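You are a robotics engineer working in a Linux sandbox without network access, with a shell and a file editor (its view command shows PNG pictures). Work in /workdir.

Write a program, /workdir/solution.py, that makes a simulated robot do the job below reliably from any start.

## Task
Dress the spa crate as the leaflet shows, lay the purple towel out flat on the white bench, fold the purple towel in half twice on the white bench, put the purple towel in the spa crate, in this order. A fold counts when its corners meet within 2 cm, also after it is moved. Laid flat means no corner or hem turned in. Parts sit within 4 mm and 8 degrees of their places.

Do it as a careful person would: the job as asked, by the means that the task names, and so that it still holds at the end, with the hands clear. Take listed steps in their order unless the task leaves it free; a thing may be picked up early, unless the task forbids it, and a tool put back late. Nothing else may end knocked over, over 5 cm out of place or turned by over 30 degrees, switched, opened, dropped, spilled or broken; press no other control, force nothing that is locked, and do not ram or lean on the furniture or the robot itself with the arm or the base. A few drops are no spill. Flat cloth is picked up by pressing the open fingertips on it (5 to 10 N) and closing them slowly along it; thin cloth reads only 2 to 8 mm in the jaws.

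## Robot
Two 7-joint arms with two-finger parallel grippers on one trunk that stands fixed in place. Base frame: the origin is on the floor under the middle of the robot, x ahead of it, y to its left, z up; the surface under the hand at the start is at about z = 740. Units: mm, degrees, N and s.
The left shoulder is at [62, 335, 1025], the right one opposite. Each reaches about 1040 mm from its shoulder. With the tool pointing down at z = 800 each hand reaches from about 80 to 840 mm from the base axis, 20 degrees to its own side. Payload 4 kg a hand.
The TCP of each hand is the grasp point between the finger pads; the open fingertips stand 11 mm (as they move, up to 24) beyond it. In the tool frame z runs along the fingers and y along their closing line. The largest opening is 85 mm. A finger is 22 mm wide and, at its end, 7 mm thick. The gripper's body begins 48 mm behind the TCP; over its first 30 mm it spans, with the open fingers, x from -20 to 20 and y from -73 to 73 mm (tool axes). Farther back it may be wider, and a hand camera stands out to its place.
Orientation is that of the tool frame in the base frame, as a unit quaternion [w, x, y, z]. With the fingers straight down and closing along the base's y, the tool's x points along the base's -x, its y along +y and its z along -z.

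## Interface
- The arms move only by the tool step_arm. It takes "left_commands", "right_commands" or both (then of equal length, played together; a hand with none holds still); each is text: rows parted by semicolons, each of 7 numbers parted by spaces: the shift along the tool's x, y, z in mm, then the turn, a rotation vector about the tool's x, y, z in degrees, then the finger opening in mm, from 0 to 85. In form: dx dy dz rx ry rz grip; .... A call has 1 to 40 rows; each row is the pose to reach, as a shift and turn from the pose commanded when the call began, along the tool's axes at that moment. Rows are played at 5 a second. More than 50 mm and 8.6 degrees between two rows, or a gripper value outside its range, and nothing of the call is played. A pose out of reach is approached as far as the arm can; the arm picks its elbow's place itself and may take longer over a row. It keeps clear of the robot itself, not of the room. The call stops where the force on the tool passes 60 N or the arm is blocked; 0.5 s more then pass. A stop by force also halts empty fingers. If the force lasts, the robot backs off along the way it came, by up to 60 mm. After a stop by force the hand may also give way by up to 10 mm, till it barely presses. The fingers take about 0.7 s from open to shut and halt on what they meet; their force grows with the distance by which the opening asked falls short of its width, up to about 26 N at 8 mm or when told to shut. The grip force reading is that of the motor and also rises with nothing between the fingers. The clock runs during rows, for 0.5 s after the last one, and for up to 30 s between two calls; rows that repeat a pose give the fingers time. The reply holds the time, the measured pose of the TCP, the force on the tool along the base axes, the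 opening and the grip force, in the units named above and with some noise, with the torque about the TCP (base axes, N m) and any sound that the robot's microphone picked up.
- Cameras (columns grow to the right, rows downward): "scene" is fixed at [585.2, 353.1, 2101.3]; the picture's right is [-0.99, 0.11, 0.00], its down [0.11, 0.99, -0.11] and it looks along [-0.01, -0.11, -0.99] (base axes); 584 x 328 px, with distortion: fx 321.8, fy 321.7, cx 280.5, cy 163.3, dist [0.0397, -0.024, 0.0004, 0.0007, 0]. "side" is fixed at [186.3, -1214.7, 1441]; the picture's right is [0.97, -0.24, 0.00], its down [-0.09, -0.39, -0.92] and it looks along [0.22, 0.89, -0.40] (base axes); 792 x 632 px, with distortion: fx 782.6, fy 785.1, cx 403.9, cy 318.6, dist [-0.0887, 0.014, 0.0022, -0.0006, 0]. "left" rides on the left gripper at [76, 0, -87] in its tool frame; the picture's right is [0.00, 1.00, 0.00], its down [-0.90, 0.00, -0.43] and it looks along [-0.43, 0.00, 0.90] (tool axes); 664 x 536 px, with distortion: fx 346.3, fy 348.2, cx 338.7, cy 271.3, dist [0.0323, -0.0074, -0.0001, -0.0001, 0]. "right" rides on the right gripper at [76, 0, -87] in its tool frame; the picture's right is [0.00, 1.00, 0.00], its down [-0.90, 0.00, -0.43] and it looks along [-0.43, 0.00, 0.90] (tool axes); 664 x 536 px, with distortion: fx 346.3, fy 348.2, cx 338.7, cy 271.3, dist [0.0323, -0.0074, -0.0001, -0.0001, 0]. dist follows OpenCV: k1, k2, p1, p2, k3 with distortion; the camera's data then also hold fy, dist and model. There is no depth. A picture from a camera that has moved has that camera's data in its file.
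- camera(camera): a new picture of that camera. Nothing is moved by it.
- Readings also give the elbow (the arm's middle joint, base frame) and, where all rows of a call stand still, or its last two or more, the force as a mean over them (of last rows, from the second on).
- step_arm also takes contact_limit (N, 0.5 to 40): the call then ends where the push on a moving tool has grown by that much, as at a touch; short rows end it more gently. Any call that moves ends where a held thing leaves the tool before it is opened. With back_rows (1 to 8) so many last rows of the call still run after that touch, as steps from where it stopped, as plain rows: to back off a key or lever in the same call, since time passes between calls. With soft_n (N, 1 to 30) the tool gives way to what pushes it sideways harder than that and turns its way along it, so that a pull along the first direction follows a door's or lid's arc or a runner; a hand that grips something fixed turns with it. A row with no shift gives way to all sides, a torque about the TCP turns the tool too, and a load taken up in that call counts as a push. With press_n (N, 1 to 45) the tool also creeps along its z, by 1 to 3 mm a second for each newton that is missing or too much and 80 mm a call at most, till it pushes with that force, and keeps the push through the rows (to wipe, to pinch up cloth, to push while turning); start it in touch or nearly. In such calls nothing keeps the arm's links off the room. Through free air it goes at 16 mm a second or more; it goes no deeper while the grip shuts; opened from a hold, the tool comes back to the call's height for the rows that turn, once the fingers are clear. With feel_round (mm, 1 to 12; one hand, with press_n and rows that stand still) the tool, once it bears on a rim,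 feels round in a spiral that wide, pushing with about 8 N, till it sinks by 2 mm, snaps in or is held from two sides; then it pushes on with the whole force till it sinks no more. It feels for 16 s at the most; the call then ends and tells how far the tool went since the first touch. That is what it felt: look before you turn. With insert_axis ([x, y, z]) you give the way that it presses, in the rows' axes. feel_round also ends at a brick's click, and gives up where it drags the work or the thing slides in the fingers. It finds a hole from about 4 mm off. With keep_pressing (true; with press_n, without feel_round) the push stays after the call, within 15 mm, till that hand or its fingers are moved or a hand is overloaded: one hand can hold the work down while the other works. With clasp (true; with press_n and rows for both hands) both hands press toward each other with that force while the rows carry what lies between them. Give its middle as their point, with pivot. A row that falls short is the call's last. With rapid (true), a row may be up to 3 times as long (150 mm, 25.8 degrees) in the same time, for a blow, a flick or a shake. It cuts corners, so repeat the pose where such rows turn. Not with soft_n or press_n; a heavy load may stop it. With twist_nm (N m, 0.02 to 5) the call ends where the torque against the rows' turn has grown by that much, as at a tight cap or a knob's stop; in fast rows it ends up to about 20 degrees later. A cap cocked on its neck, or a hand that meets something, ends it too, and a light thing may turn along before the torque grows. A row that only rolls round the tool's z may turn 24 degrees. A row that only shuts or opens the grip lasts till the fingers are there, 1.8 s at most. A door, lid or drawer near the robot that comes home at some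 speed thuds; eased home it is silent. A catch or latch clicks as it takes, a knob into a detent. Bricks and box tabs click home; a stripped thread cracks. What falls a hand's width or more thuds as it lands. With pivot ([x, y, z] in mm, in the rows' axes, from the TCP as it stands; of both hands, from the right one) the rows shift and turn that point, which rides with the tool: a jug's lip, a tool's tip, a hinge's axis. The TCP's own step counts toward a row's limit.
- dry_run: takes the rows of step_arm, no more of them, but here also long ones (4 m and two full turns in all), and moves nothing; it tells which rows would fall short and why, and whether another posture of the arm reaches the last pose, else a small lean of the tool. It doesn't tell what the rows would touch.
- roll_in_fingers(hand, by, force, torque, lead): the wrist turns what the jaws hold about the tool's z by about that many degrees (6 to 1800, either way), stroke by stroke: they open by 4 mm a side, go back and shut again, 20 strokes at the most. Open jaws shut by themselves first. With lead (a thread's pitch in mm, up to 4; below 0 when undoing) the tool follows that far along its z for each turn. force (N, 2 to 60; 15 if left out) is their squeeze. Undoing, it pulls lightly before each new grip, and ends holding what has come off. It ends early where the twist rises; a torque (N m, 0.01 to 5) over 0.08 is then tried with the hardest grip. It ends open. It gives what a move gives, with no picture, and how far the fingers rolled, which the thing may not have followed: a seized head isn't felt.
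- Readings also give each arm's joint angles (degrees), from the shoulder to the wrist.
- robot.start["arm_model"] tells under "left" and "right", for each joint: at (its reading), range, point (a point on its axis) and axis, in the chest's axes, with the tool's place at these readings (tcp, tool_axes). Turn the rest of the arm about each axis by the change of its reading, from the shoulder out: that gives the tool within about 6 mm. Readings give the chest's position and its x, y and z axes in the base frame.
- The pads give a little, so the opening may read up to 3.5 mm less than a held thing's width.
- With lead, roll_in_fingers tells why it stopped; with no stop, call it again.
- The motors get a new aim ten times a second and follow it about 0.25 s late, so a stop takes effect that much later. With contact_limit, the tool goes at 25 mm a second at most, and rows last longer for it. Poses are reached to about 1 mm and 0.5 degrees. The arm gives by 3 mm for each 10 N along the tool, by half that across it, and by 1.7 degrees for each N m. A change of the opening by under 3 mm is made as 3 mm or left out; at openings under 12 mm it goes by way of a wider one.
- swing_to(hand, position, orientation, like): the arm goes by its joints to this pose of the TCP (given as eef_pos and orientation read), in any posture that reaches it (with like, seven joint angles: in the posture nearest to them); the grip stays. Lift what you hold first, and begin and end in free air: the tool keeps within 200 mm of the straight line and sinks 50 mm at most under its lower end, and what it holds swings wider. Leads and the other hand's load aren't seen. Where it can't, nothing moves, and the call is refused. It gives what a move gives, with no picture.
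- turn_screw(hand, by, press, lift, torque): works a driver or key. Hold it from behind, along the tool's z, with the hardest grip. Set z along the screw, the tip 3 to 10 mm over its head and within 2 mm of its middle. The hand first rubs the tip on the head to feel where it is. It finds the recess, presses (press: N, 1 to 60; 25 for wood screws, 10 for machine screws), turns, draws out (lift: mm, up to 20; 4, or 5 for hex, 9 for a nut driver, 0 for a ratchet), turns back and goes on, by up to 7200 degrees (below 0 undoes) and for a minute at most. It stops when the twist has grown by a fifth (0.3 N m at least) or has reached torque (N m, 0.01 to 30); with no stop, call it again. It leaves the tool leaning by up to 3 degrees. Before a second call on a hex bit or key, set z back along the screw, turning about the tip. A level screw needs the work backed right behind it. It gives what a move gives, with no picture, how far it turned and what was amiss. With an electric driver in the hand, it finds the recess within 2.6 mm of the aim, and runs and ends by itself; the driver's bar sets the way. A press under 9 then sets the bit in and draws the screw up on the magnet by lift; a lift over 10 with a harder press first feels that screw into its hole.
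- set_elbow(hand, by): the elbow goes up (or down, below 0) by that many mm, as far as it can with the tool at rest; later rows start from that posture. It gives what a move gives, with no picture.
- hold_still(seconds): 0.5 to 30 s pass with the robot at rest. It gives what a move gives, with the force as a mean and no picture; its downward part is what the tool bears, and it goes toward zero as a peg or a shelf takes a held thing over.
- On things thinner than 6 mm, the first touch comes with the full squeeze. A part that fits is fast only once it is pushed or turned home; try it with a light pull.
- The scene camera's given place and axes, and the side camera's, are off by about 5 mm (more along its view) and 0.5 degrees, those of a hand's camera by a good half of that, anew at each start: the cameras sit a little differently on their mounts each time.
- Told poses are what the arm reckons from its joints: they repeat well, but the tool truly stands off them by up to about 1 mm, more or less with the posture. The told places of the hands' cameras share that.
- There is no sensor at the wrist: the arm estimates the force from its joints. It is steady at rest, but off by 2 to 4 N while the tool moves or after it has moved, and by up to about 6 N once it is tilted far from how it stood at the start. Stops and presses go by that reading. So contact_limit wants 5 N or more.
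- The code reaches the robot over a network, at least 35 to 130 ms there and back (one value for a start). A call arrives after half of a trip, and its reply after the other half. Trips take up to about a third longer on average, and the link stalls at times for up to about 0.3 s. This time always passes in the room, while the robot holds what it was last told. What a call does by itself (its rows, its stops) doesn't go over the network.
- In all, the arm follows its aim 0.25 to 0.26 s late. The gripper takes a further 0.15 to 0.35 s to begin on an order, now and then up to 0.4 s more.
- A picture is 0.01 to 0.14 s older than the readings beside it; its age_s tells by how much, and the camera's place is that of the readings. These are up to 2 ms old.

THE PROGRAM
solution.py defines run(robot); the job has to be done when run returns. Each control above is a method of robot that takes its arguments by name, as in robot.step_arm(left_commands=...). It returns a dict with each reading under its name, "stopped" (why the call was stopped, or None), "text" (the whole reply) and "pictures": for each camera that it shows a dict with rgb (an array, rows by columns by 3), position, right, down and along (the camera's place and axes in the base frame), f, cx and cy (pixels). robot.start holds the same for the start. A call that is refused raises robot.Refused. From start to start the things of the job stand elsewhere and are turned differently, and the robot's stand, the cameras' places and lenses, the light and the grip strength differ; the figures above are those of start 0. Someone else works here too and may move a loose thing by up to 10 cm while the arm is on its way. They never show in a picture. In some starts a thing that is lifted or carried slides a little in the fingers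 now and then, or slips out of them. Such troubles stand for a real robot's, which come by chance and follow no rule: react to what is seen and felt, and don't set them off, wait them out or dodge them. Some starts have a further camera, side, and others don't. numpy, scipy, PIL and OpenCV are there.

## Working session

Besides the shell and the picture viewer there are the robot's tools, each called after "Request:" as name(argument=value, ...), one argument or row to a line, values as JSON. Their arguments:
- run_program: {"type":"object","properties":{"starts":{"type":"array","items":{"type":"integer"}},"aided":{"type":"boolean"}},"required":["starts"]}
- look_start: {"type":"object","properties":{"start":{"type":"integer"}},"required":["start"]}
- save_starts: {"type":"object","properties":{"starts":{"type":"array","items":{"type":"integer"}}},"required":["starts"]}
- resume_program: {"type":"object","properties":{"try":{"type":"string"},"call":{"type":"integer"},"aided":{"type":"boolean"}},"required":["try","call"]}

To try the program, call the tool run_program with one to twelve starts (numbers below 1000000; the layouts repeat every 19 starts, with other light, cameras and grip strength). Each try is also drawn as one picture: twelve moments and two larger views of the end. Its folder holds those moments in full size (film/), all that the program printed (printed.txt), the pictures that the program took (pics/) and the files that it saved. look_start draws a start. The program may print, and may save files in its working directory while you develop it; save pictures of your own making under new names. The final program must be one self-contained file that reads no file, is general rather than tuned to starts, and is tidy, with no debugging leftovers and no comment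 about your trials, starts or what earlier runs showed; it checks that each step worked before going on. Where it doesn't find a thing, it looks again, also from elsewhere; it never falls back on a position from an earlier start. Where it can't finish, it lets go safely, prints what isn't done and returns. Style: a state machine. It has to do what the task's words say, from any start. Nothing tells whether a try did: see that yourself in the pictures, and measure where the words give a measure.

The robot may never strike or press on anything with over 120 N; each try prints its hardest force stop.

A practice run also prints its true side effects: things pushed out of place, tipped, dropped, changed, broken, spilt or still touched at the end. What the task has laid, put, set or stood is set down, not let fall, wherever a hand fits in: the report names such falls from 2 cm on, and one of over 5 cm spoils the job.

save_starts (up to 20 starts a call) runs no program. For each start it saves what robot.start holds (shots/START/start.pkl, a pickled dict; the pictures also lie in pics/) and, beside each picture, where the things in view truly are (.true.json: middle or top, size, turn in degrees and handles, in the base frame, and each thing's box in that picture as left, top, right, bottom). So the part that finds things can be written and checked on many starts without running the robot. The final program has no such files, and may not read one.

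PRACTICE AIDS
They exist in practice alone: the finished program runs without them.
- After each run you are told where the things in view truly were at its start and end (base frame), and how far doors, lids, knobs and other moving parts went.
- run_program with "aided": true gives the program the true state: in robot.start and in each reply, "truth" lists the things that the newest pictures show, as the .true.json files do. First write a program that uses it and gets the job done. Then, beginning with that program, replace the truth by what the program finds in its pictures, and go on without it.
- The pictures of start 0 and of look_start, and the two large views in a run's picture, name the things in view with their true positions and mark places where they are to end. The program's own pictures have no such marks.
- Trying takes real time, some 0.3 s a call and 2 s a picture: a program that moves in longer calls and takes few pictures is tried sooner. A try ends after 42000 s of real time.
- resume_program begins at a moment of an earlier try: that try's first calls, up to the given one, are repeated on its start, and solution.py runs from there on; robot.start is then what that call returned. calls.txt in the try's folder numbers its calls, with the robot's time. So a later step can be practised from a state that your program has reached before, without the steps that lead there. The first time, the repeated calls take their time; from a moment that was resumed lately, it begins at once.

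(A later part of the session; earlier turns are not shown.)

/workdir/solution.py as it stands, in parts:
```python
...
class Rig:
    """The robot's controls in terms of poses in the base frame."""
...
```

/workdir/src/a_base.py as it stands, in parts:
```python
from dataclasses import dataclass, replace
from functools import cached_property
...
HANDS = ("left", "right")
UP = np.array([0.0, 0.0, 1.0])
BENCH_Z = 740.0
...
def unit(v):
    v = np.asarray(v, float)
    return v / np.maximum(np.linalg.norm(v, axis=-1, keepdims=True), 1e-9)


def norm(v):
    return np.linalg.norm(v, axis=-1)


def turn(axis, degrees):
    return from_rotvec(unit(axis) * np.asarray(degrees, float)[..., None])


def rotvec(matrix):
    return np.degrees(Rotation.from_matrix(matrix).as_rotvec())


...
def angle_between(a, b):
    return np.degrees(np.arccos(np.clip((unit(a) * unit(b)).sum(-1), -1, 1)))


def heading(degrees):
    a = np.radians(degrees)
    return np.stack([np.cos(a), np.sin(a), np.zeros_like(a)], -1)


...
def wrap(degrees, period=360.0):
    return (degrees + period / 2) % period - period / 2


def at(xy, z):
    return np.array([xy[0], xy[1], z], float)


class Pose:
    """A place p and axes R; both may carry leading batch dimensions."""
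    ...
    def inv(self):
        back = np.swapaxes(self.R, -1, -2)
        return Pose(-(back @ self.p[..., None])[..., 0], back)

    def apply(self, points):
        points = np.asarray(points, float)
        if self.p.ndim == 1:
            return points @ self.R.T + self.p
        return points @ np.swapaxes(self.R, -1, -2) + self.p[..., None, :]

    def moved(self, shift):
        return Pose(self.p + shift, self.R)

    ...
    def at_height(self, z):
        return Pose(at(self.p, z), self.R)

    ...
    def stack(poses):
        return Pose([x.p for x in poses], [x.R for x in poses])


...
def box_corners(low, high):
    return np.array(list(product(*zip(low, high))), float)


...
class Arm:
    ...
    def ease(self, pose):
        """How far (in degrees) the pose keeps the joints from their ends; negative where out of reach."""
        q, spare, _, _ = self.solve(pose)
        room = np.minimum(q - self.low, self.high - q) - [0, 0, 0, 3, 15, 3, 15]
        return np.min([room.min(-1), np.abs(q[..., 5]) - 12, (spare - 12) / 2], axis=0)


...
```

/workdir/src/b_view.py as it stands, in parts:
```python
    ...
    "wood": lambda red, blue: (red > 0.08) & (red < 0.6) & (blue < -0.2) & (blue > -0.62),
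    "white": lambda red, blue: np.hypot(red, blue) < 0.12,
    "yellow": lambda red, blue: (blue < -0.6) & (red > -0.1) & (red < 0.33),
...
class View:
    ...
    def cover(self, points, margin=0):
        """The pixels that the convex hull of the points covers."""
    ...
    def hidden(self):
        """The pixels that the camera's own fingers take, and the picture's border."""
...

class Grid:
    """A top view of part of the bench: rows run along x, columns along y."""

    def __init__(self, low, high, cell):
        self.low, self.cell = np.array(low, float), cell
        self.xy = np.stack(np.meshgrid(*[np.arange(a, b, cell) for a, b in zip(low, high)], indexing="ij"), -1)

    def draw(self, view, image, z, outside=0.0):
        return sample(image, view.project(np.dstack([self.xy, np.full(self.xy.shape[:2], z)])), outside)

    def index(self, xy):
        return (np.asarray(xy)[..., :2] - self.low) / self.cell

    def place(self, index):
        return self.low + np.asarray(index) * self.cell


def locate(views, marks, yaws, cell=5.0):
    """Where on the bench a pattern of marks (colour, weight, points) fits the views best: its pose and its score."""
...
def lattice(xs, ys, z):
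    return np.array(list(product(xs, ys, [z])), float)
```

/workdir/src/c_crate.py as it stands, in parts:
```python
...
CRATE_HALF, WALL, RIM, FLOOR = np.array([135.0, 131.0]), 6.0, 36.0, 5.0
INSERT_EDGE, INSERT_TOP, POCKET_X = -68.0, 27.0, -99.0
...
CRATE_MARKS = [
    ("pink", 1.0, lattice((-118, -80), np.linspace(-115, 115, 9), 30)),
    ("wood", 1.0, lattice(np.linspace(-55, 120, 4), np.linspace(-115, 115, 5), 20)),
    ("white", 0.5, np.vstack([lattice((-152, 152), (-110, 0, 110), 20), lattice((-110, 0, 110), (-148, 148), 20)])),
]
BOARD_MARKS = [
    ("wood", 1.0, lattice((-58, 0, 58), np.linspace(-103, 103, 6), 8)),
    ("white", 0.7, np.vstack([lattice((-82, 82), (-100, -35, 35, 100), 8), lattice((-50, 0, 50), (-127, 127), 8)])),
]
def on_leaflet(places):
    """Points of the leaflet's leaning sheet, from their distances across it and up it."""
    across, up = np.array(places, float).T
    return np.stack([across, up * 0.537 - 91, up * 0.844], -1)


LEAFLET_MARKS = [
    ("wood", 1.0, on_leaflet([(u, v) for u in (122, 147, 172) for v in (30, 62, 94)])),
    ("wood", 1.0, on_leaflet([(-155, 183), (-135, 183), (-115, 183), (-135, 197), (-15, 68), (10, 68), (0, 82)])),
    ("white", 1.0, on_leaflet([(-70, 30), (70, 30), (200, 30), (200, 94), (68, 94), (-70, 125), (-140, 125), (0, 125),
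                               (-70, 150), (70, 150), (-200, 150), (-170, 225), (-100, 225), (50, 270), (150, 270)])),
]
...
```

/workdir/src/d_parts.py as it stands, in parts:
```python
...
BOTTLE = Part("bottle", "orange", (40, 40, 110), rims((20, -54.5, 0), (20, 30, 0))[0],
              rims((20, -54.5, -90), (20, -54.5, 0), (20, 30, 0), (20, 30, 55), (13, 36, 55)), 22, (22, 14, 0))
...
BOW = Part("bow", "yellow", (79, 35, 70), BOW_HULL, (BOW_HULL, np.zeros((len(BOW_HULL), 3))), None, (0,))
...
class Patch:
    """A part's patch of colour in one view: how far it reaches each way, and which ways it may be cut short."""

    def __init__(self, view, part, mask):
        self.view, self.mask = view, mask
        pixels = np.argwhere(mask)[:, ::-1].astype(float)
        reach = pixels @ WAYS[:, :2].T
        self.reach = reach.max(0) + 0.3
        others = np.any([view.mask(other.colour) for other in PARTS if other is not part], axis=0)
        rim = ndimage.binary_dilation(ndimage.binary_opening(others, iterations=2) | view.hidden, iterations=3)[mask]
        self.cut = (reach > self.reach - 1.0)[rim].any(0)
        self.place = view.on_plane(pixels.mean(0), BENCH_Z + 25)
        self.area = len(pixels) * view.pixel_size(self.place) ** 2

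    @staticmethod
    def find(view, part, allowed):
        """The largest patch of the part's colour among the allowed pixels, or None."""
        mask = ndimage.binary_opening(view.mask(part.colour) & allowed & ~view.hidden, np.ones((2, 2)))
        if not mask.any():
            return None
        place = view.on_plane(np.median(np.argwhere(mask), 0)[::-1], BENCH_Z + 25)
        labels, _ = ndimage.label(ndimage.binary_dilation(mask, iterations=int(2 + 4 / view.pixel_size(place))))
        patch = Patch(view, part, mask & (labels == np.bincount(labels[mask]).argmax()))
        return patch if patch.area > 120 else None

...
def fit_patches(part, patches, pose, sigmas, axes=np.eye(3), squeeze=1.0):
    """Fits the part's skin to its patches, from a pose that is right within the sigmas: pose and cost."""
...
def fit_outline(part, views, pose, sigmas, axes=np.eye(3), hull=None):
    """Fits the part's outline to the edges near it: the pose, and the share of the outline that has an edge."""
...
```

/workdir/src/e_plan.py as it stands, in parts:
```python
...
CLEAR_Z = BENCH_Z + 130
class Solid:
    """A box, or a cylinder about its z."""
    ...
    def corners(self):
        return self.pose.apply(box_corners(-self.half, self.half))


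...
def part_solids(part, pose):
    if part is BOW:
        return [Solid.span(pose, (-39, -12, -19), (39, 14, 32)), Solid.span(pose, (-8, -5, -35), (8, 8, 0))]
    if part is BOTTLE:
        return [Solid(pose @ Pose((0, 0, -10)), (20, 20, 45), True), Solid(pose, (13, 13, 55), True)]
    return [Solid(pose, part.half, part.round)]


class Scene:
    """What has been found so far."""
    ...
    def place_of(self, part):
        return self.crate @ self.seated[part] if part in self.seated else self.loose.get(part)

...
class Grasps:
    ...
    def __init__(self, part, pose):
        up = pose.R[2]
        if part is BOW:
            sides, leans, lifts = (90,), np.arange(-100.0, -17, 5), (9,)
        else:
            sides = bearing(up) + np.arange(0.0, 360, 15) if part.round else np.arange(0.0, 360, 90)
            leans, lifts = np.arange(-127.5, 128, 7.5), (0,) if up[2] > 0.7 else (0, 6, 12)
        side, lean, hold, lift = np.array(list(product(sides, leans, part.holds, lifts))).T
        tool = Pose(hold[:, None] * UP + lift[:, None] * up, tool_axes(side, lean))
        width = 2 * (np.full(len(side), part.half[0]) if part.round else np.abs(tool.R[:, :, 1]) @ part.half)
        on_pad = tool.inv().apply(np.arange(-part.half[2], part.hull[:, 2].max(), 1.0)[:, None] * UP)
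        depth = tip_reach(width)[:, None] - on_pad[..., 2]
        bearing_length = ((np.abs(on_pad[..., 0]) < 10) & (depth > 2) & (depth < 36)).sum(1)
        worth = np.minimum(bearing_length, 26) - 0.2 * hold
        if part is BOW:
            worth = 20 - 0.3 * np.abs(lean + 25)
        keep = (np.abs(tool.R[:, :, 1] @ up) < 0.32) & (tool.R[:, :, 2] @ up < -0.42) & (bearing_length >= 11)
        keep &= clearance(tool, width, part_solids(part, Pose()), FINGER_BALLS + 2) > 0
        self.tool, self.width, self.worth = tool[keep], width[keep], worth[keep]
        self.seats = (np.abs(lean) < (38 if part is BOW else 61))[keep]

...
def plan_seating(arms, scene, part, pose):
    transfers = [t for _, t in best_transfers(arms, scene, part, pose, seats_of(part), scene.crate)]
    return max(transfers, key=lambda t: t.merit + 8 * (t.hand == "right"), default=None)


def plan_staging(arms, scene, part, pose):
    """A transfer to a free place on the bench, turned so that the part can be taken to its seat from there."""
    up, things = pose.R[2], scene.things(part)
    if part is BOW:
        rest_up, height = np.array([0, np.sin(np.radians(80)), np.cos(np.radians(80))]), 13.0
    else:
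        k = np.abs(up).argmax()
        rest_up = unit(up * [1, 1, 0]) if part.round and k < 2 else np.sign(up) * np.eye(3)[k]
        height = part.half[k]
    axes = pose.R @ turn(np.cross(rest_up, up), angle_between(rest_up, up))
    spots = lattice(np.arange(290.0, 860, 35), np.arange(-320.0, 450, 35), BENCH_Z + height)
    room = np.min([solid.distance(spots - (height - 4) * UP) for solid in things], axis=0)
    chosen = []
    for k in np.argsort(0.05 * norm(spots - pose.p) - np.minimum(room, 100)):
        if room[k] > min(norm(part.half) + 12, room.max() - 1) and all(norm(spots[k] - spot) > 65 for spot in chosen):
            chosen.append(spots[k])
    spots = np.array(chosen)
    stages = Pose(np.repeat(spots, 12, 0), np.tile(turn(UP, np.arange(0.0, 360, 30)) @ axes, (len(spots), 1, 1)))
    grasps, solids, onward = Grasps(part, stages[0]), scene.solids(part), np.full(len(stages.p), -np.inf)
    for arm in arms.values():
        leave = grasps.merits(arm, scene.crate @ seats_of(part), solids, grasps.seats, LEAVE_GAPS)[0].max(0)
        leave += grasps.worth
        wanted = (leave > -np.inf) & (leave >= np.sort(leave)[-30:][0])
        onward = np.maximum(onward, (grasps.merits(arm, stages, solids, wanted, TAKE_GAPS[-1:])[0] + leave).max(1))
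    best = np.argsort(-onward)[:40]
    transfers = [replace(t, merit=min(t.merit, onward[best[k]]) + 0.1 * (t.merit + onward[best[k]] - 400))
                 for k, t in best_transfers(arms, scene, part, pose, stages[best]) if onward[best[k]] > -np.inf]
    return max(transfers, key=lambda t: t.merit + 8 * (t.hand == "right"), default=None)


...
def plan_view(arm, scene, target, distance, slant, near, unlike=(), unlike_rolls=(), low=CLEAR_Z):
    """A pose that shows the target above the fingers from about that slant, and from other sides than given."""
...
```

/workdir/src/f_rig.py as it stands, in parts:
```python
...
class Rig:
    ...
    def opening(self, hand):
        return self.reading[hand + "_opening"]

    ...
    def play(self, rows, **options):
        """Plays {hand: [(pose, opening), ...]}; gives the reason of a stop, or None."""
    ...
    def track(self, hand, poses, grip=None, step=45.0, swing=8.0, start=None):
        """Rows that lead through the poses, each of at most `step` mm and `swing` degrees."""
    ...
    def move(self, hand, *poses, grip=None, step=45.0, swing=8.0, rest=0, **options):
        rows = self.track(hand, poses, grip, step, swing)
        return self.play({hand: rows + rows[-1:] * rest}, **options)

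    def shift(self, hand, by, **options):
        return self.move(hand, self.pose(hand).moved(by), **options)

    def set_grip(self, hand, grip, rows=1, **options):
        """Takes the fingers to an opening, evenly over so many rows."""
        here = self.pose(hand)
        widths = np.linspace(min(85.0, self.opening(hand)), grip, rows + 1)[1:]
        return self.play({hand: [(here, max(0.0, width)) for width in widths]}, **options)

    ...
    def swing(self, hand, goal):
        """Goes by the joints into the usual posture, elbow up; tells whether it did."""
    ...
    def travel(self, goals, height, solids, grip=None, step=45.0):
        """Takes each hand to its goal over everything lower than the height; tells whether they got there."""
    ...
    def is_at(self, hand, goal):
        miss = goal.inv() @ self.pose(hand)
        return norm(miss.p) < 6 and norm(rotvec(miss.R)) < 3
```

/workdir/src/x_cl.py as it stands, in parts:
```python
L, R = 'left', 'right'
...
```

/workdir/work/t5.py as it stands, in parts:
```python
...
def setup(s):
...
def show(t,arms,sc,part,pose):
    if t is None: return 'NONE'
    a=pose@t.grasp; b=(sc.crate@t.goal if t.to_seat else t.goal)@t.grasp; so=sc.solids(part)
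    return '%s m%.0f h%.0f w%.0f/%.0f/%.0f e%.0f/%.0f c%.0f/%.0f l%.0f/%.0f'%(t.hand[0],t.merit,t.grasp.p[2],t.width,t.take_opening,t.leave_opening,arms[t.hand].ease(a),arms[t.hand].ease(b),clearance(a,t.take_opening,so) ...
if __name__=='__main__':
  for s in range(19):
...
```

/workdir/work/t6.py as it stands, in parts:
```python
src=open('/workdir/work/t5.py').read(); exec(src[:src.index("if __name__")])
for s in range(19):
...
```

```bash
cd /workdir; python3 - <<'E'
s=open('src/e_plan.py').read()
s=s.replace("sides, leans, lifts = (90,), np.arange(-100.0, -17, 5), (9,)","sides, leans, lifts = (90, -90), np.arange(-130.0, 131, 5), (9,)")
s=s.replace("worth = 20 - 0.3 * np.abs(lean + 25)","worth = 20 - np.minimum(0.4 * np.abs(np.abs(lean) - 25), 8)")
s=s.replace("np.arange(290.0, 860, 35), np.arange(-320.0, 450, 35)","np.arange(300.0, 860, 35), np.arange(-300.0, 450, 35)")
open('src/e_plan.py','w').write(s)
s=open('src/b_view.py').read()
s=s.replace('''    "white":''','''    "teak": lambda red, blue: (red > 0.26) & (red < 0.6) & (blue < -0.2) & (blue > -0.62),
    "white":''')
open('src/b_view.py','w').write(s)
s=open('src/c_crate.py').read()
s=s.replace('''("wood", 1.0, lattice((-58''','''("teak", 1.0, lattice((-58''')
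open('src/c_crate.py','w').write(s)
s=open('src/d_parts.py').read()
s=s.replace("def __init__(self, view, part, mask):","def __init__(self, view, part, mask, barred):")
s=s.replace("ndimage.binary_opening(others, iterations=2) | view.hidden,","ndimage.binary_opening(others, iterations=2) | barred,")
s=s.replace('''    def find(view, part, allowed):
        """The largest patch of the part's colour among the allowed pixels, or None."""
        mask = ndimage.binary_opening(view.mask(part.colour) & allowed & ~view.hidden, np.ones((2, 2)))''','''    def find(view, part, barred):
        """The largest patch of the part's colour outside the barred pixels, or None."""
        mask = ndimage.binary_opening(view.mask(part.colour) & ~barred, np.ones((2, 2)))''')
s=s.replace("np.bincount(labels[mask]).argmax()))","np.bincount(labels[mask]).argmax()), barred)")
s+='''

def follow_part(part, view, pose, sigmas, axes=np.eye(3), squeeze=1.0, floor=-np.inf):
    """The part's pose from one more view, given how it may have moved; None unless the view bears it out."""
    hull = part.hull * [squeeze, 1, 1]
    near = view.cover(pose.apply(box_corners(-part.half - 14, part.half + 14)))
    patch = Patch.find(view, part, view.hidden | ~near)
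    if part is BOW:
        pose, cost = fit_patches(part, [patch], pose, sigmas, axes, squeeze) if patch else (None, np.inf)
        return pose if cost < 30 else None
    hull[:, 2] = np.maximum(hull[:, 2], floor)
    starts = [pose] + ([fit_patches(part, [patch], pose, np.multiply(sigmas, 3), axes)[0]] if patch and floor < -99 else [])
    for start in starts:
        found, share = fit_outline(part, [view], start, sigmas, axes, hull)
        if share > 0.55 and (patch is None or view.cover(found.apply(part.skin[0]), 4)[patch.mask].mean() > 0.93):
            return found
    return None
'''
open('src/d_parts.py','w').write(s)
E
cat > src/g_dress.py <<'E'


# ---------------------------------------------------------------- the job: looking round

class GiveUp(Exception):
    """A step has failed too often."""


class Lookout:
    """Keeps the scene up to date with the hands' cameras."""

    def __init__(self, robot):
        self.rig, self.scene, self.tries = Rig(robot), Scene(), Counter()

    def count(self, what, limit):
        self.tries[what] += 1
        if self.tries[what] > limit:
            raise GiveUp("%s failed %d times" % (what, limit))

    def park(self, *hands):
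        goals = {hand: PARKS[hand] for hand in hands if not self.rig.is_at(hand, PARKS[hand])}
        if goals:
            self.rig.travel(goals, 1000, self.scene.solids())

    def go(self, hand, goal, height=CLEAR_Z + 35, **options):
        """Takes one hand to a pose, with the other out of its way."""
        self.park(*set(HANDS) - {hand})
        return self.rig.travel({hand: goal}, height, self.scene.solids(), **options)

    def view(self, hand, target, distance, slant, unlike=(), rolled=False, grip=85):
        goal = plan_view(self.rig.arms[hand], self.scene, target, distance, slant, self.rig.pose(hand),
                         [] if rolled else [view.pose.p for view in unlike], [view.tool for view in unlike] * rolled)
        self.go(hand, goal, grip=grip)
        return self.rig.look(hand)

    def barred(self, view):
        """The pixels where no part is to be sought: off the bench, on the leaflet's drawings, on the crate's label."""
        barred = view.hidden | ~view.cover(box_corners((198, -400, BENCH_Z), (978, 780, BENCH_Z + 70)))
        barred |= view.cover(self.scene.leaflet.apply(on_leaflet([(-215, 15), (215, 15), (215, 300), (-215, 300)])))
        return barred

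    def covers(self, view, held=()):
        """The pixels where the crate may be hidden."""
        solids = [solid for part in PARTS if self.scene.place_of(part) for solid in part_solids(part, self.scene.place_of(part))]
        return np.any([view.hidden] + [view.cover(solid.corners(), 2) for solid in [*solids, *held]], axis=0)

    def find_crate(self, views):
        crate, score = locate(views, CRATE_MARKS, np.arange(0.0, 360, 4))
        if score > 1.4:
            self.scene.crate = crate
        return score > 1.4

    def follow_crate(self, view, held=()):
        """Fits the crate to a view, where it stood or else wherever it now shows; tells whether it fits."""
        known = self.scene.crate
        for anew in (False, True):
            if not anew or self.find_crate([view, self.rig.look("scene")]):
                crate, _, share = fit_crate([view], self.scene.crate, covers=[self.covers(view, held)])
                if share > 0.62:
                    self.scene.crate = crate
                    return True
        self.scene.crate = known
        return False

    def calibrate(self, hand):
        """Finds how the hand's camera sits on its mount, from three views of the crate with the wrist rolled."""
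        views = []
        for _ in range(8):
            views = views[-2:] + [self.view(hand, self.scene.crate.p, 400, 16, views[-2:], rolled=True)]
            self.find_crate(views[-1:] + [self.rig.look("scene")] * (len(views) == 1))
            crate, mount, share = fit_crate(views, self.scene.crate, calibrate=True)
            if len(views) == 3 and share > 0.75:
                self.scene.crate, self.rig.mount[hand] = crate, mount
                for view in views:
                    view.pose = view.told @ mount
                return views
        raise GiveUp("the crate's edges don't show")

    def find_parts(self, views):
        """Notes the loose parts that the views show, and gives those that two of them agree on."""
        barred, sure = [self.barred(view) for view in views], []
        for part in (part for part in PARTS if part not in self.scene.seated):
            patches = [patch for patch in map(Patch.find, views, [part] * len(views), barred) if patch]
            patches.sort(key=lambda patch: -patch.area * (1.2 - patch.cut.mean()))
            patches = [patch for patch in patches if norm(patch.place - patches[0].place) < 90][:3]
            if len(patches) > 1 or patches and part not in self.scene.loose:
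                pose, cost = pose_part(part, patches)
                if len(patches) > 1 and cost < 35:
                    sure.append(part)
                if part in sure or part not in self.scene.loose:
                    self.scene.loose[part] = pose
        return sure

    def find_fixtures(self, views):
        """Notes the leaflet, the board and the towel's heap, to keep clear of them."""
        scene, grid = self.scene, Grid((200, -400), (980, 780), 5.0)
        scene.leaflet = locate(views, LEAFLET_MARKS, np.arange(-135.0, -44, 3))[0]
        board, score = locate(views, BOARD_MARKS, np.arange(-180.0, 0, 3))
        scene.board = board if score > 1.0 else None
        heap = np.sum([grid.draw(view, view.mask("purple"), BENCH_Z + 20) for view in views], 0) > 0.6
        if heap.any():
            middle, size, angle = cv2.minAreaRect(grid.xy[largest(heap)].astype(np.float32))
            scene.towel = Solid(Pose(at(middle, BENCH_Z + 30), turn(UP, angle)), (size[0] / 2, size[1] / 2, 35))


# ---------------------------------------------------------------- the job: dressing the crate

class Dresser(Lookout):
    """The states that dress the crate. Each state gives the next."""

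    def survey(self):
        rig = self.rig
        rig.play({hand: rig.track(hand, [rig.pose(hand).at_height(max(rig.pose(hand).p[2], 1100))], 85) for hand in HANDS})
        self.park(*HANDS)
        for hand in HANDS:
            rig.swing(hand, PARKS[hand])
        views = [rig.look(camera) for camera in ("scene", *HANDS)]
        self.find_fixtures(views)
        while not self.find_crate(views):
            self.count("finding the crate", 3)
            views.append(self.view("right", at((550, 100), BENCH_Z), 550, 20, views[3:]))
        views += self.calibrate("left")
        near = self.calibrate("right")
        for _ in range(2):
            near.append(self.view("right", at((560, -150), BENCH_Z), 520, 36, near[3:]))
        self.find_fixtures(views[:1] + views[-3:] + near)
        self.find_parts(near)
        return self.choose_part

    def choose_part(self):
        self.part = next((part for part in PARTS if part not in self.scene.seated), None)
        return self.inspect if self.part else self.check_crate

    def search(self):
        """Looks the bench over, piece by piece, for a part that is not where it was."""
        self.count("finding the " + self.part.name, 6)
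        last = self.scene.loose.pop(self.part, self.rig.pose("right")).p
        places = lattice((400, 720), (-200, 120, 440), BENCH_Z)
        for place in [at(np.clip(last[:2], (350, -280), (800, 600)), BENCH_Z), *places[np.argsort(norm(places - last))]]:
            hand, views = "left" if place[1] > 250 else "right", []
            for _ in range(2):
                views.append(self.view(hand, place, 480, 34, views))
            self.find_parts(views)
            if self.part in self.scene.loose:
                return self.inspect
        raise GiveUp("the %s is nowhere to be seen" % self.part.name)

    def inspect(self):
        """Looks at the part from two sides, or more."""
        if self.part not in self.scene.loose:
            return self.search
        views = []
        for _ in range(4):
            place = self.scene.loose[self.part].p
            views.append(self.view("left" if place[1] > 250 else "right", place, 310, 38, views[-3:]))
            if len(views) > 1 and self.part in self.find_parts(views[-3:]):
                return self.plan
        return self.search

    def plan(self):
        """Chooses a grasp that leads to the seat, or else to a better place; failing both, moves a neighbour away."""
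        scene, part = self.scene, self.part
        self.count("placing the " + part.name, 10)
        given = (self.rig.arms, scene, part, scene.loose[part])
        wanted = part is next(other for other in PARTS if other not in scene.seated)
        self.transfer = plan_seating(*given) if wanted else None
        if not self.transfer or self.transfer.merit < 150:
            staging = plan_staging(*given)
            if not self.transfer or staging and staging.merit > self.transfer.merit + 15 * self.tries["placing the " + part.name]:
                self.transfer = staging
        if self.transfer:
            return self.take
        others = [other for other in scene.loose if other is not part and norm(scene.loose[other].p - scene.loose[part].p) < 130]
        self.part = min(others, key=lambda other: norm(scene.loose[other].p - scene.loose[part].p)
                        + 50 * self.tries["placing the " + other.name], default=part)
        return self.inspect

    def take(self):
        rig, part, transfer, hand = self.rig, self.part, self.transfer, self.transfer.hand
        pose = self.scene.loose[part]
        if not self.go(hand, (pose @ transfer.grasp).at_height(CLEAR_Z + 35), grip=85):
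            return self.inspect
        seen = follow_part(part, rig.look(hand), pose, (3, 3, 0.7, 1, 1, 2))
        if not seen or norm(seen.p - pose.p) > 7:
            return self.inspect
        self.taken_from = tool = seen @ transfer.grasp
        top = max(solid.corners()[:, 2].max() for solid in part_solids(part, seen))
        rig.move(hand, tool.at_height(min(top + 32, CLEAR_Z + 35)), grip=transfer.take_opening, step=30, rest=1)
        if rig.move(hand, tool, step=5, contact_limit=8) and rig.pose(hand).p[2] > tool.p[2] + 5:
            rig.move(hand, rig.pose(hand).at_height(CLEAR_Z + 35), step=25)
            return self.inspect
        if part is BOW:
            rig.set_grip(hand, 56, rows=4)
        rig.set_grip(hand, 0 if part is BOW else transfer.width - 12)
        self.in_hand = rig.pose(hand).inv() @ seen
        self.in_hand = self.in_hand.moved(-self.in_hand.p * [0, 1, 0])
        self.carry_z = CLEAR_Z + norm(self.in_hand.apply(box_corners(-part.half, part.half))).max()
        self.dropped = False
        if self.holds():
            rig.move(hand, rig.pose(hand).moved(20 * UP), rig.pose(hand).at_height(self.carry_z), step=20)
        if not self.holds():
            return self.recover
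        del self.scene.loose[part]
        return self.bring_to_seat if transfer.to_seat else self.set_down

    def holds(self):
        width = self.transfer.width
        least = 30 if self.part is BOW else width - 6
        self.dropped |= "left the tool" in self.rig.reading["text"] or not least < self.rig.opening(self.transfer.hand) < width + 5
        return not self.dropped

    def let_go(self, opening):
        rig, hand = self.rig, self.transfer.hand
        rig.set_grip(hand, opening, rows=3)
        rig.move(hand, rig.pose(hand), rig.pose(hand).moved(25 * UP), step=10)
        rig.move(hand, rig.pose(hand).at_height(max(rig.pose(hand).p[2], CLEAR_Z + 40)), step=30)

    def recover(self):
        """The part is not in the fingers: it is sought under the hand first."""
        tool = self.rig.pose(self.transfer.hand)
        self.let_go(min(85, self.rig.opening(self.transfer.hand) + 16))
        self.scene.loose[self.part] = Pose(at(tool.p, BENCH_Z + 25))
        return self.search

    def lower(self, tool):
        """Sets the part down at a tool pose and lets go."""
        rig, hand = self.rig, self.transfer.hand
        self.go(hand, tool.at_height(self.carry_z), self.carry_z, step=35)
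        if self.holds():
            rig.move(hand, tool.moved(30 * UP), step=25, rest=1)
        if self.holds():
            rig.move(hand, tool, step=4, contact_limit=6)
        if not self.holds():
            return self.recover
        self.scene.loose[self.part] = rig.pose(hand) @ self.in_hand
        self.let_go(self.transfer.leave_opening)
        return self.choose_part

    def set_down(self):
        return self.lower(self.transfer.goal @ self.in_hand.inv())

    def put_back(self):
        hand = self.transfer.hand
        self.rig.move(hand, self.rig.pose(hand).at_height(self.carry_z), step=20)
        return self.lower(self.taken_from)

    def seat_tool(self):
        return self.scene.crate @ self.transfer.goal @ self.in_hand.inv()

    def aim(self):
        """Sees anew how the part sits in the fingers and where the crate stands; tells whether both show."""
        rig, hand, part = self.rig, self.transfer.hand, self.part
        view, tool = rig.look(hand), rig.pose(hand)
        squeeze = min(1.0, (rig.opening(hand) + 1) / 79) if part is BOW else 1.0
        seen = follow_part(part, view, tool @ self.in_hand, (2, 0.7, 2, 1, 2.5, 1.5), tool.R, squeeze)
        if seen:
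            self.in_hand = tool.inv() @ seen
        return self.follow_crate(view, part_solids(part, tool @ self.in_hand))

    def bring_to_seat(self):
        rig, hand = self.rig, self.transfer.hand
        for _ in range(3):
            above = self.seat_tool().at_height(self.carry_z)
            there = self.go(hand, above, self.carry_z, step=35)
            if not self.holds():
                return self.recover
            if self.aim() and there and norm(self.seat_tool().p[:2] - above.p[:2]) < 15:
                return self.seat
        return self.put_back

    def seat(self):
        """Lowers the part into its pocket, or the bow's clip onto the wall, trying to either side if it is held up."""
        rig, hand, bow = self.rig, self.transfer.hand, self.part is BOW
        mouth = 13 if bow else INSERT_TOP - FLOOR
        across = self.scene.crate.R[:, 1] if bow else unit(at(np.cross(rig.pose(hand).R[:, 1], UP), 0))
        for offset in (0, 0, 2, -2, 4, -4):
            rig.move(hand, self.seat_tool().moved((mouth + 16) * UP), step=25, rest=1)
            planned = self.seat_tool()
            if not self.holds():
                return self.recover
            if not self.aim() or norm(self.seat_tool().p[:2] - planned.p[:2]) > 12:
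                rig.move(hand, rig.pose(hand).at_height(self.carry_z), step=25)
                self.count("finding the crate again", 8)
                return self.bring_to_seat
            tool = self.seat_tool().moved(offset * across)
            rig.move(hand, tool.moved((mouth + 5) * UP), step=10, rest=1)
            rig.move(hand, tool.moved((-4 if bow else -1) * UP), step=2.5, contact_limit=14 if bow else 7)
            if rig.pose(hand).p[2] < tool.p[2] + (3.5 if bow else 8):
                self.scene.seated[self.part] = self.transfer.goal
                self.let_go(self.transfer.leave_opening)
                return self.check_part
            if not self.holds():
                return self.recover
            rig.shift(hand, 10 * UP, step=5)
        return self.put_back

    def sits(self, part, view):
        pose = self.scene.place_of(part)
        seen = follow_part(part, view, pose, (2, 2, 2, 3, 3, 3), floor=-np.inf if part is BOW else INSERT_TOP - FLOOR - part.half[2])
        return seen is not None and norm(seen.p - pose.p) < 3.8 and norm(rotvec(pose.R.T @ seen.R)) < 7

    def check_part(self):
        """Sees that the part sits in its place; if not, it counts as loose again."""
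        hand, part = self.transfer.hand, self.part
        self.rig.set_grip(hand, 85)
        views = [self.rig.look(hand)]
        while not (self.follow_crate(views[-1]) and self.sits(part, views[-1])):
            if len(views) == 3:
                self.scene.loose[part] = self.scene.crate @ self.scene.seated.pop(part)
                break
            views.append(self.view(hand, self.scene.place_of(part).p, 270, 25, views))
        return self.choose_part

    def check_crate(self):
        self.park(*HANDS)
        return None
E
python3 - <<'E'
s=open('/workdir/src/a_base.py').read()
s=s.replace("from dataclasses","from collections import Counter\nfrom dataclasses")
open('/workdir/src/a_base.py','w').write(s)
s=open('/workdir/src/b_view.py').read()
s=s.replace('''class Grid:''','''def largest(mask):
    labels, _ = ndimage.label(mask)
    return labels == np.bincount(labels[mask]).argmax() if mask.any() else mask


class Grid:''')
open('/workdir/src/b_view.py','w').write(s)
E
rm src/x_cl.py src/x_bow.py
cat > src/x_dbg.py <<'E'


import time as _time, json as _json, traceback as _tb
_LOG = open('log.txt', 'a')
np.set_printoptions(suppress=True, linewidth=200, precision=1)
def log(*a, **k):
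    print(*a, file=_LOG, flush=True)
T0 = _time.time()
KNOWN = {}; LOOKS = []; CALLS = [0]
NAMES = {'jar': 'bath salts jar', 'bottle': 'citrus lotion bottle', 'candle': 'red votive candle', 'soap': 'guest soap', 'bow': 'yellow clip bow'}
def body(t):
    x = heading(t['yaw']); a = np.radians(t['tilt'])
    z = np.cos(a) * UP + np.sin(a) * heading(t['yaw'] - 90)
    return Pose(t['centre'], np.stack([x, np.cross(z, x), z], -1))
class Spy:
    def __init__(self, robot):
        self._r = robot; self.start = robot.start; self.Refused = robot.Refused; self.learn(robot.start); self.t = 0
    def learn(self, r):
        for t in r.get('truth', []):
            if 'centre' in t: KNOWN[t['name']] = t
    def __getattr__(self, name):
        def call(**k):
            CALLS[0] += 1
            try: r = getattr(self._r, name)(**k)
            except self.Refused as e: log('    REFUSED', name, str(e)[:150]); raise
            self.learn(r); self.t = r.get('time', self.t); text = r.get('text', '')
            flags = [w for w in ('out of reach', 'leant', 'left the tool', 'heard') if w in text]
            if r.get('stopped') or flags:
                hands = [h for h in HANDS if h + '_commands' in k or k.get('hand') == h]
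                log('    #%d %s' % (CALLS[0], name), (r.get('stopped') or '')[:75], flags, [l for l in text.split('\n') if 'heard' in l or 'leant' in l][:1], *[(h[0], r[h + '_eef_pos'], r[h + '_force'], r[h + '_opening']) for h in hands])
            if name in ('swing_to', 'set_elbow') and self.t > 12: log('    #%d' % CALLS[0], name, k.get('hand'))
            return r
        return call
_look = Rig.look
def look(self, camera):
    v = _look(self, camera); v.n = CALLS[0]
    m = self.mount.get(camera, Pose())
    LOOKS.append(dict(n=v.n, camera=camera, opening=v.opening, mount=[m.p.tolist(), m.R.tolist()], truth=dict(KNOWN)))
    _json.dump(LOOKS, open('looks.json', 'w'))
    return v
Rig.look = look
def err(part, pose):
    t = KNOWN.get(NAMES[part.name])
    if not t or pose is None: return 'none' if pose is None else str(pose.p)
    B = body(t); return 'err %s dz %.0f dx %.0f' % (pose.p - B.p, angle_between(pose.R[:, 2], B.R[:, 2]), 0 if part.round else angle_between(pose.R[:, 0], B.R[:, 0]))
_follow = follow_part
def follow_part(part, view, pose, *a, **k):
    r = _follow(part, view, pose, *a, **k)
    log('    follow #%d' % view.n, part.name, 'from', err(part, pose), '->', err(part, r)); return r
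_pose_part = pose_part
def pose_part(part, patches):
    r = _pose_part(part, patches); t = KNOWN.get(NAMES[part.name])
    bad = t and (norm(r[0].p - t['centre']) > 4 or angle_between(r[0].R[:, 2], body(t).R[:, 2]) > 8)
    if bad or r[1] > 20 or part is getattr(JOB[0], 'part', None): log('    pose', [p.view.n for p in patches], part.name, err(part, r[0]), 'cost %.0f' % r[1], 'BAD' if bad else '')
    return r
_fit_crate = fit_crate
def fit_crate(views, crate, calibrate=False, covers=None):
    r = _fit_crate(views, crate, calibrate, covers); t = KNOWN.get('spa crate')
    if len(views) == 3 or (not calibrate and (r[2] < 0.75 or t and norm(r[0].p[:2] - t['centre'][:2]) > 2)):
        log('    crate', [v.n for v in views], 'err', (r[0].p - t['centre'])[:2] if t else r[0].p, 'share %.2f' % r[2], *(['mount', r[1].p] if calibrate else []))
    return r
JOB = [None]
def drive(job, state):
    JOB[0] = job
    try:
        while state:
            extra = ''
            if state.__name__ == 'take':
                t = job.transfer; a = job.scene.loose[job.part] @ t.grasp
                extra = '%s merit %.0f seat %s lean %.0f open %.0f hold %s %s' % (t.hand, t.merit, t.to_seat, angle_between(a.R[:, 2], -UP), t.take_opening, t.grasp.p, '' if t.to_seat else t.goal.p)
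            if state.__name__ not in ('choose_part', 'plan'):
                log('%s #%d t=%.0f real=%.0f' % (state.__name__, CALLS[0], job.rig.robot.t, _time.time() - T0), getattr(getattr(job, 'part', None), 'name', ''), extra)
            state = state()
    except Exception:
        log(_tb.format_exc())
def dress_report():
    c = KNOWN.get('spa crate')
    if not c: return
    C = Pose(at(c['centre'], 740), turn(UP, c['yaw']))
    for p in PARTS:
        t = KNOWN.get(NAMES[p.name])
        if t: d = (C @ p.seat()).inv() @ body(t); log('RESULT', p.name, d.p, 'tilt', t['tilt'], '' if p.round else 'yaw %.0f' % wrap(d.yaw, 360 if p is BOW else 180))
E
cat > exp.py <<'E'
def run(robot):
    job = Dresser(Spy(robot))
    drive(job, job.survey)
    job.rig.look('scene'); dress_report()
E
./build.sh src/x_dbg.py exp.py; python3 work/t5.py 2>&1 | grep -E "NONE$|Error|line"; python3 - <<'E'
src=open('/workdir/work/t5.py').read(); exec(src[:src.index("if __name__")])
arms,sc=setup(3); near=PARKS['right']; rolls=[]
for i in range(3):
    t=time.time(); P=plan_view(arms['right'],sc,sc.crate.p,400,16,near,[],rolls); rolls.append(P); near=P; print(P.p,P.yaw,angle_between(P.R[:,2],-UP),arms['right'].ease(P),time.time()-t)
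eyes=[]
for i in range(3):
    P=plan_view(arms['right'],sc,sc.loose[BOTTLE].p,310,38,near,eyes); eyes.append(P.apply([76,0,-87.])); near=P; print(P.p,P.yaw,angle_between(P.R[:,2],-UP),arms['right'].ease(P),eyes[-1])
E
```

```text
[ 588.81  -28.72 1019.36] 17.432248936867687 24.000000000000004 42.98986835652852 0.05852866172790527
[ 595.94   47.21 1039.12] 119.99999999999999 11.999999999999988 26.21163986667375 0.057988643646240234
[ 595.94   47.21 1039.12] -99.37789289735566 11.999999999999988 24.164714784544543 0.057893991470336914
[606.8  -71.01 927.97] -44.76277899570058 48.0 32.48900461578884 [ 587.58  -75.15 1041.8 ]
[ 663.77 -306.31  928.54] 31.4562418650982 48.0 45.72577453222365 [ 677.85 -333.92 1039.83]
[ 668.49 -309.84  927.77] 59.99999999999999 48.0 42.99590825836147 [ 661.59 -321.79 1042.47]
```

```bash
cd /workdir && ls && wc -l src/*.py exp.py solution.py && cat build.sh && cat exp.py
```

```text
build.sh
exp.py
lib0.py
old
pics
runs
shots
solution.py
src
start0
tools
work
   175 src/a_base.py
   180 src/b_view.py
    92 src/c_crate.py
   209 src/d_parts.py
   237 src/e_plan.py
   147 src/f_rig.py
   316 src/g_dress.py
    82 src/x_dbg.py
     4 src/x_ids.py
     4 exp.py
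  1442 solution.py
  2888 total
#!/bin/bash
# build.sh file... : solution.py = library + given files
cat src/[a-w]_*.py "$@" > solution.py && python3 -m pyflakes solution.py 2>/dev/null; python3 -c "import ast;ast.parse(open('solution.py').read())"
def run(robot):
    job = Dresser(Spy(robot))
    drive(job, job.survey)
    job.rig.look('scene'); dress_report()
```

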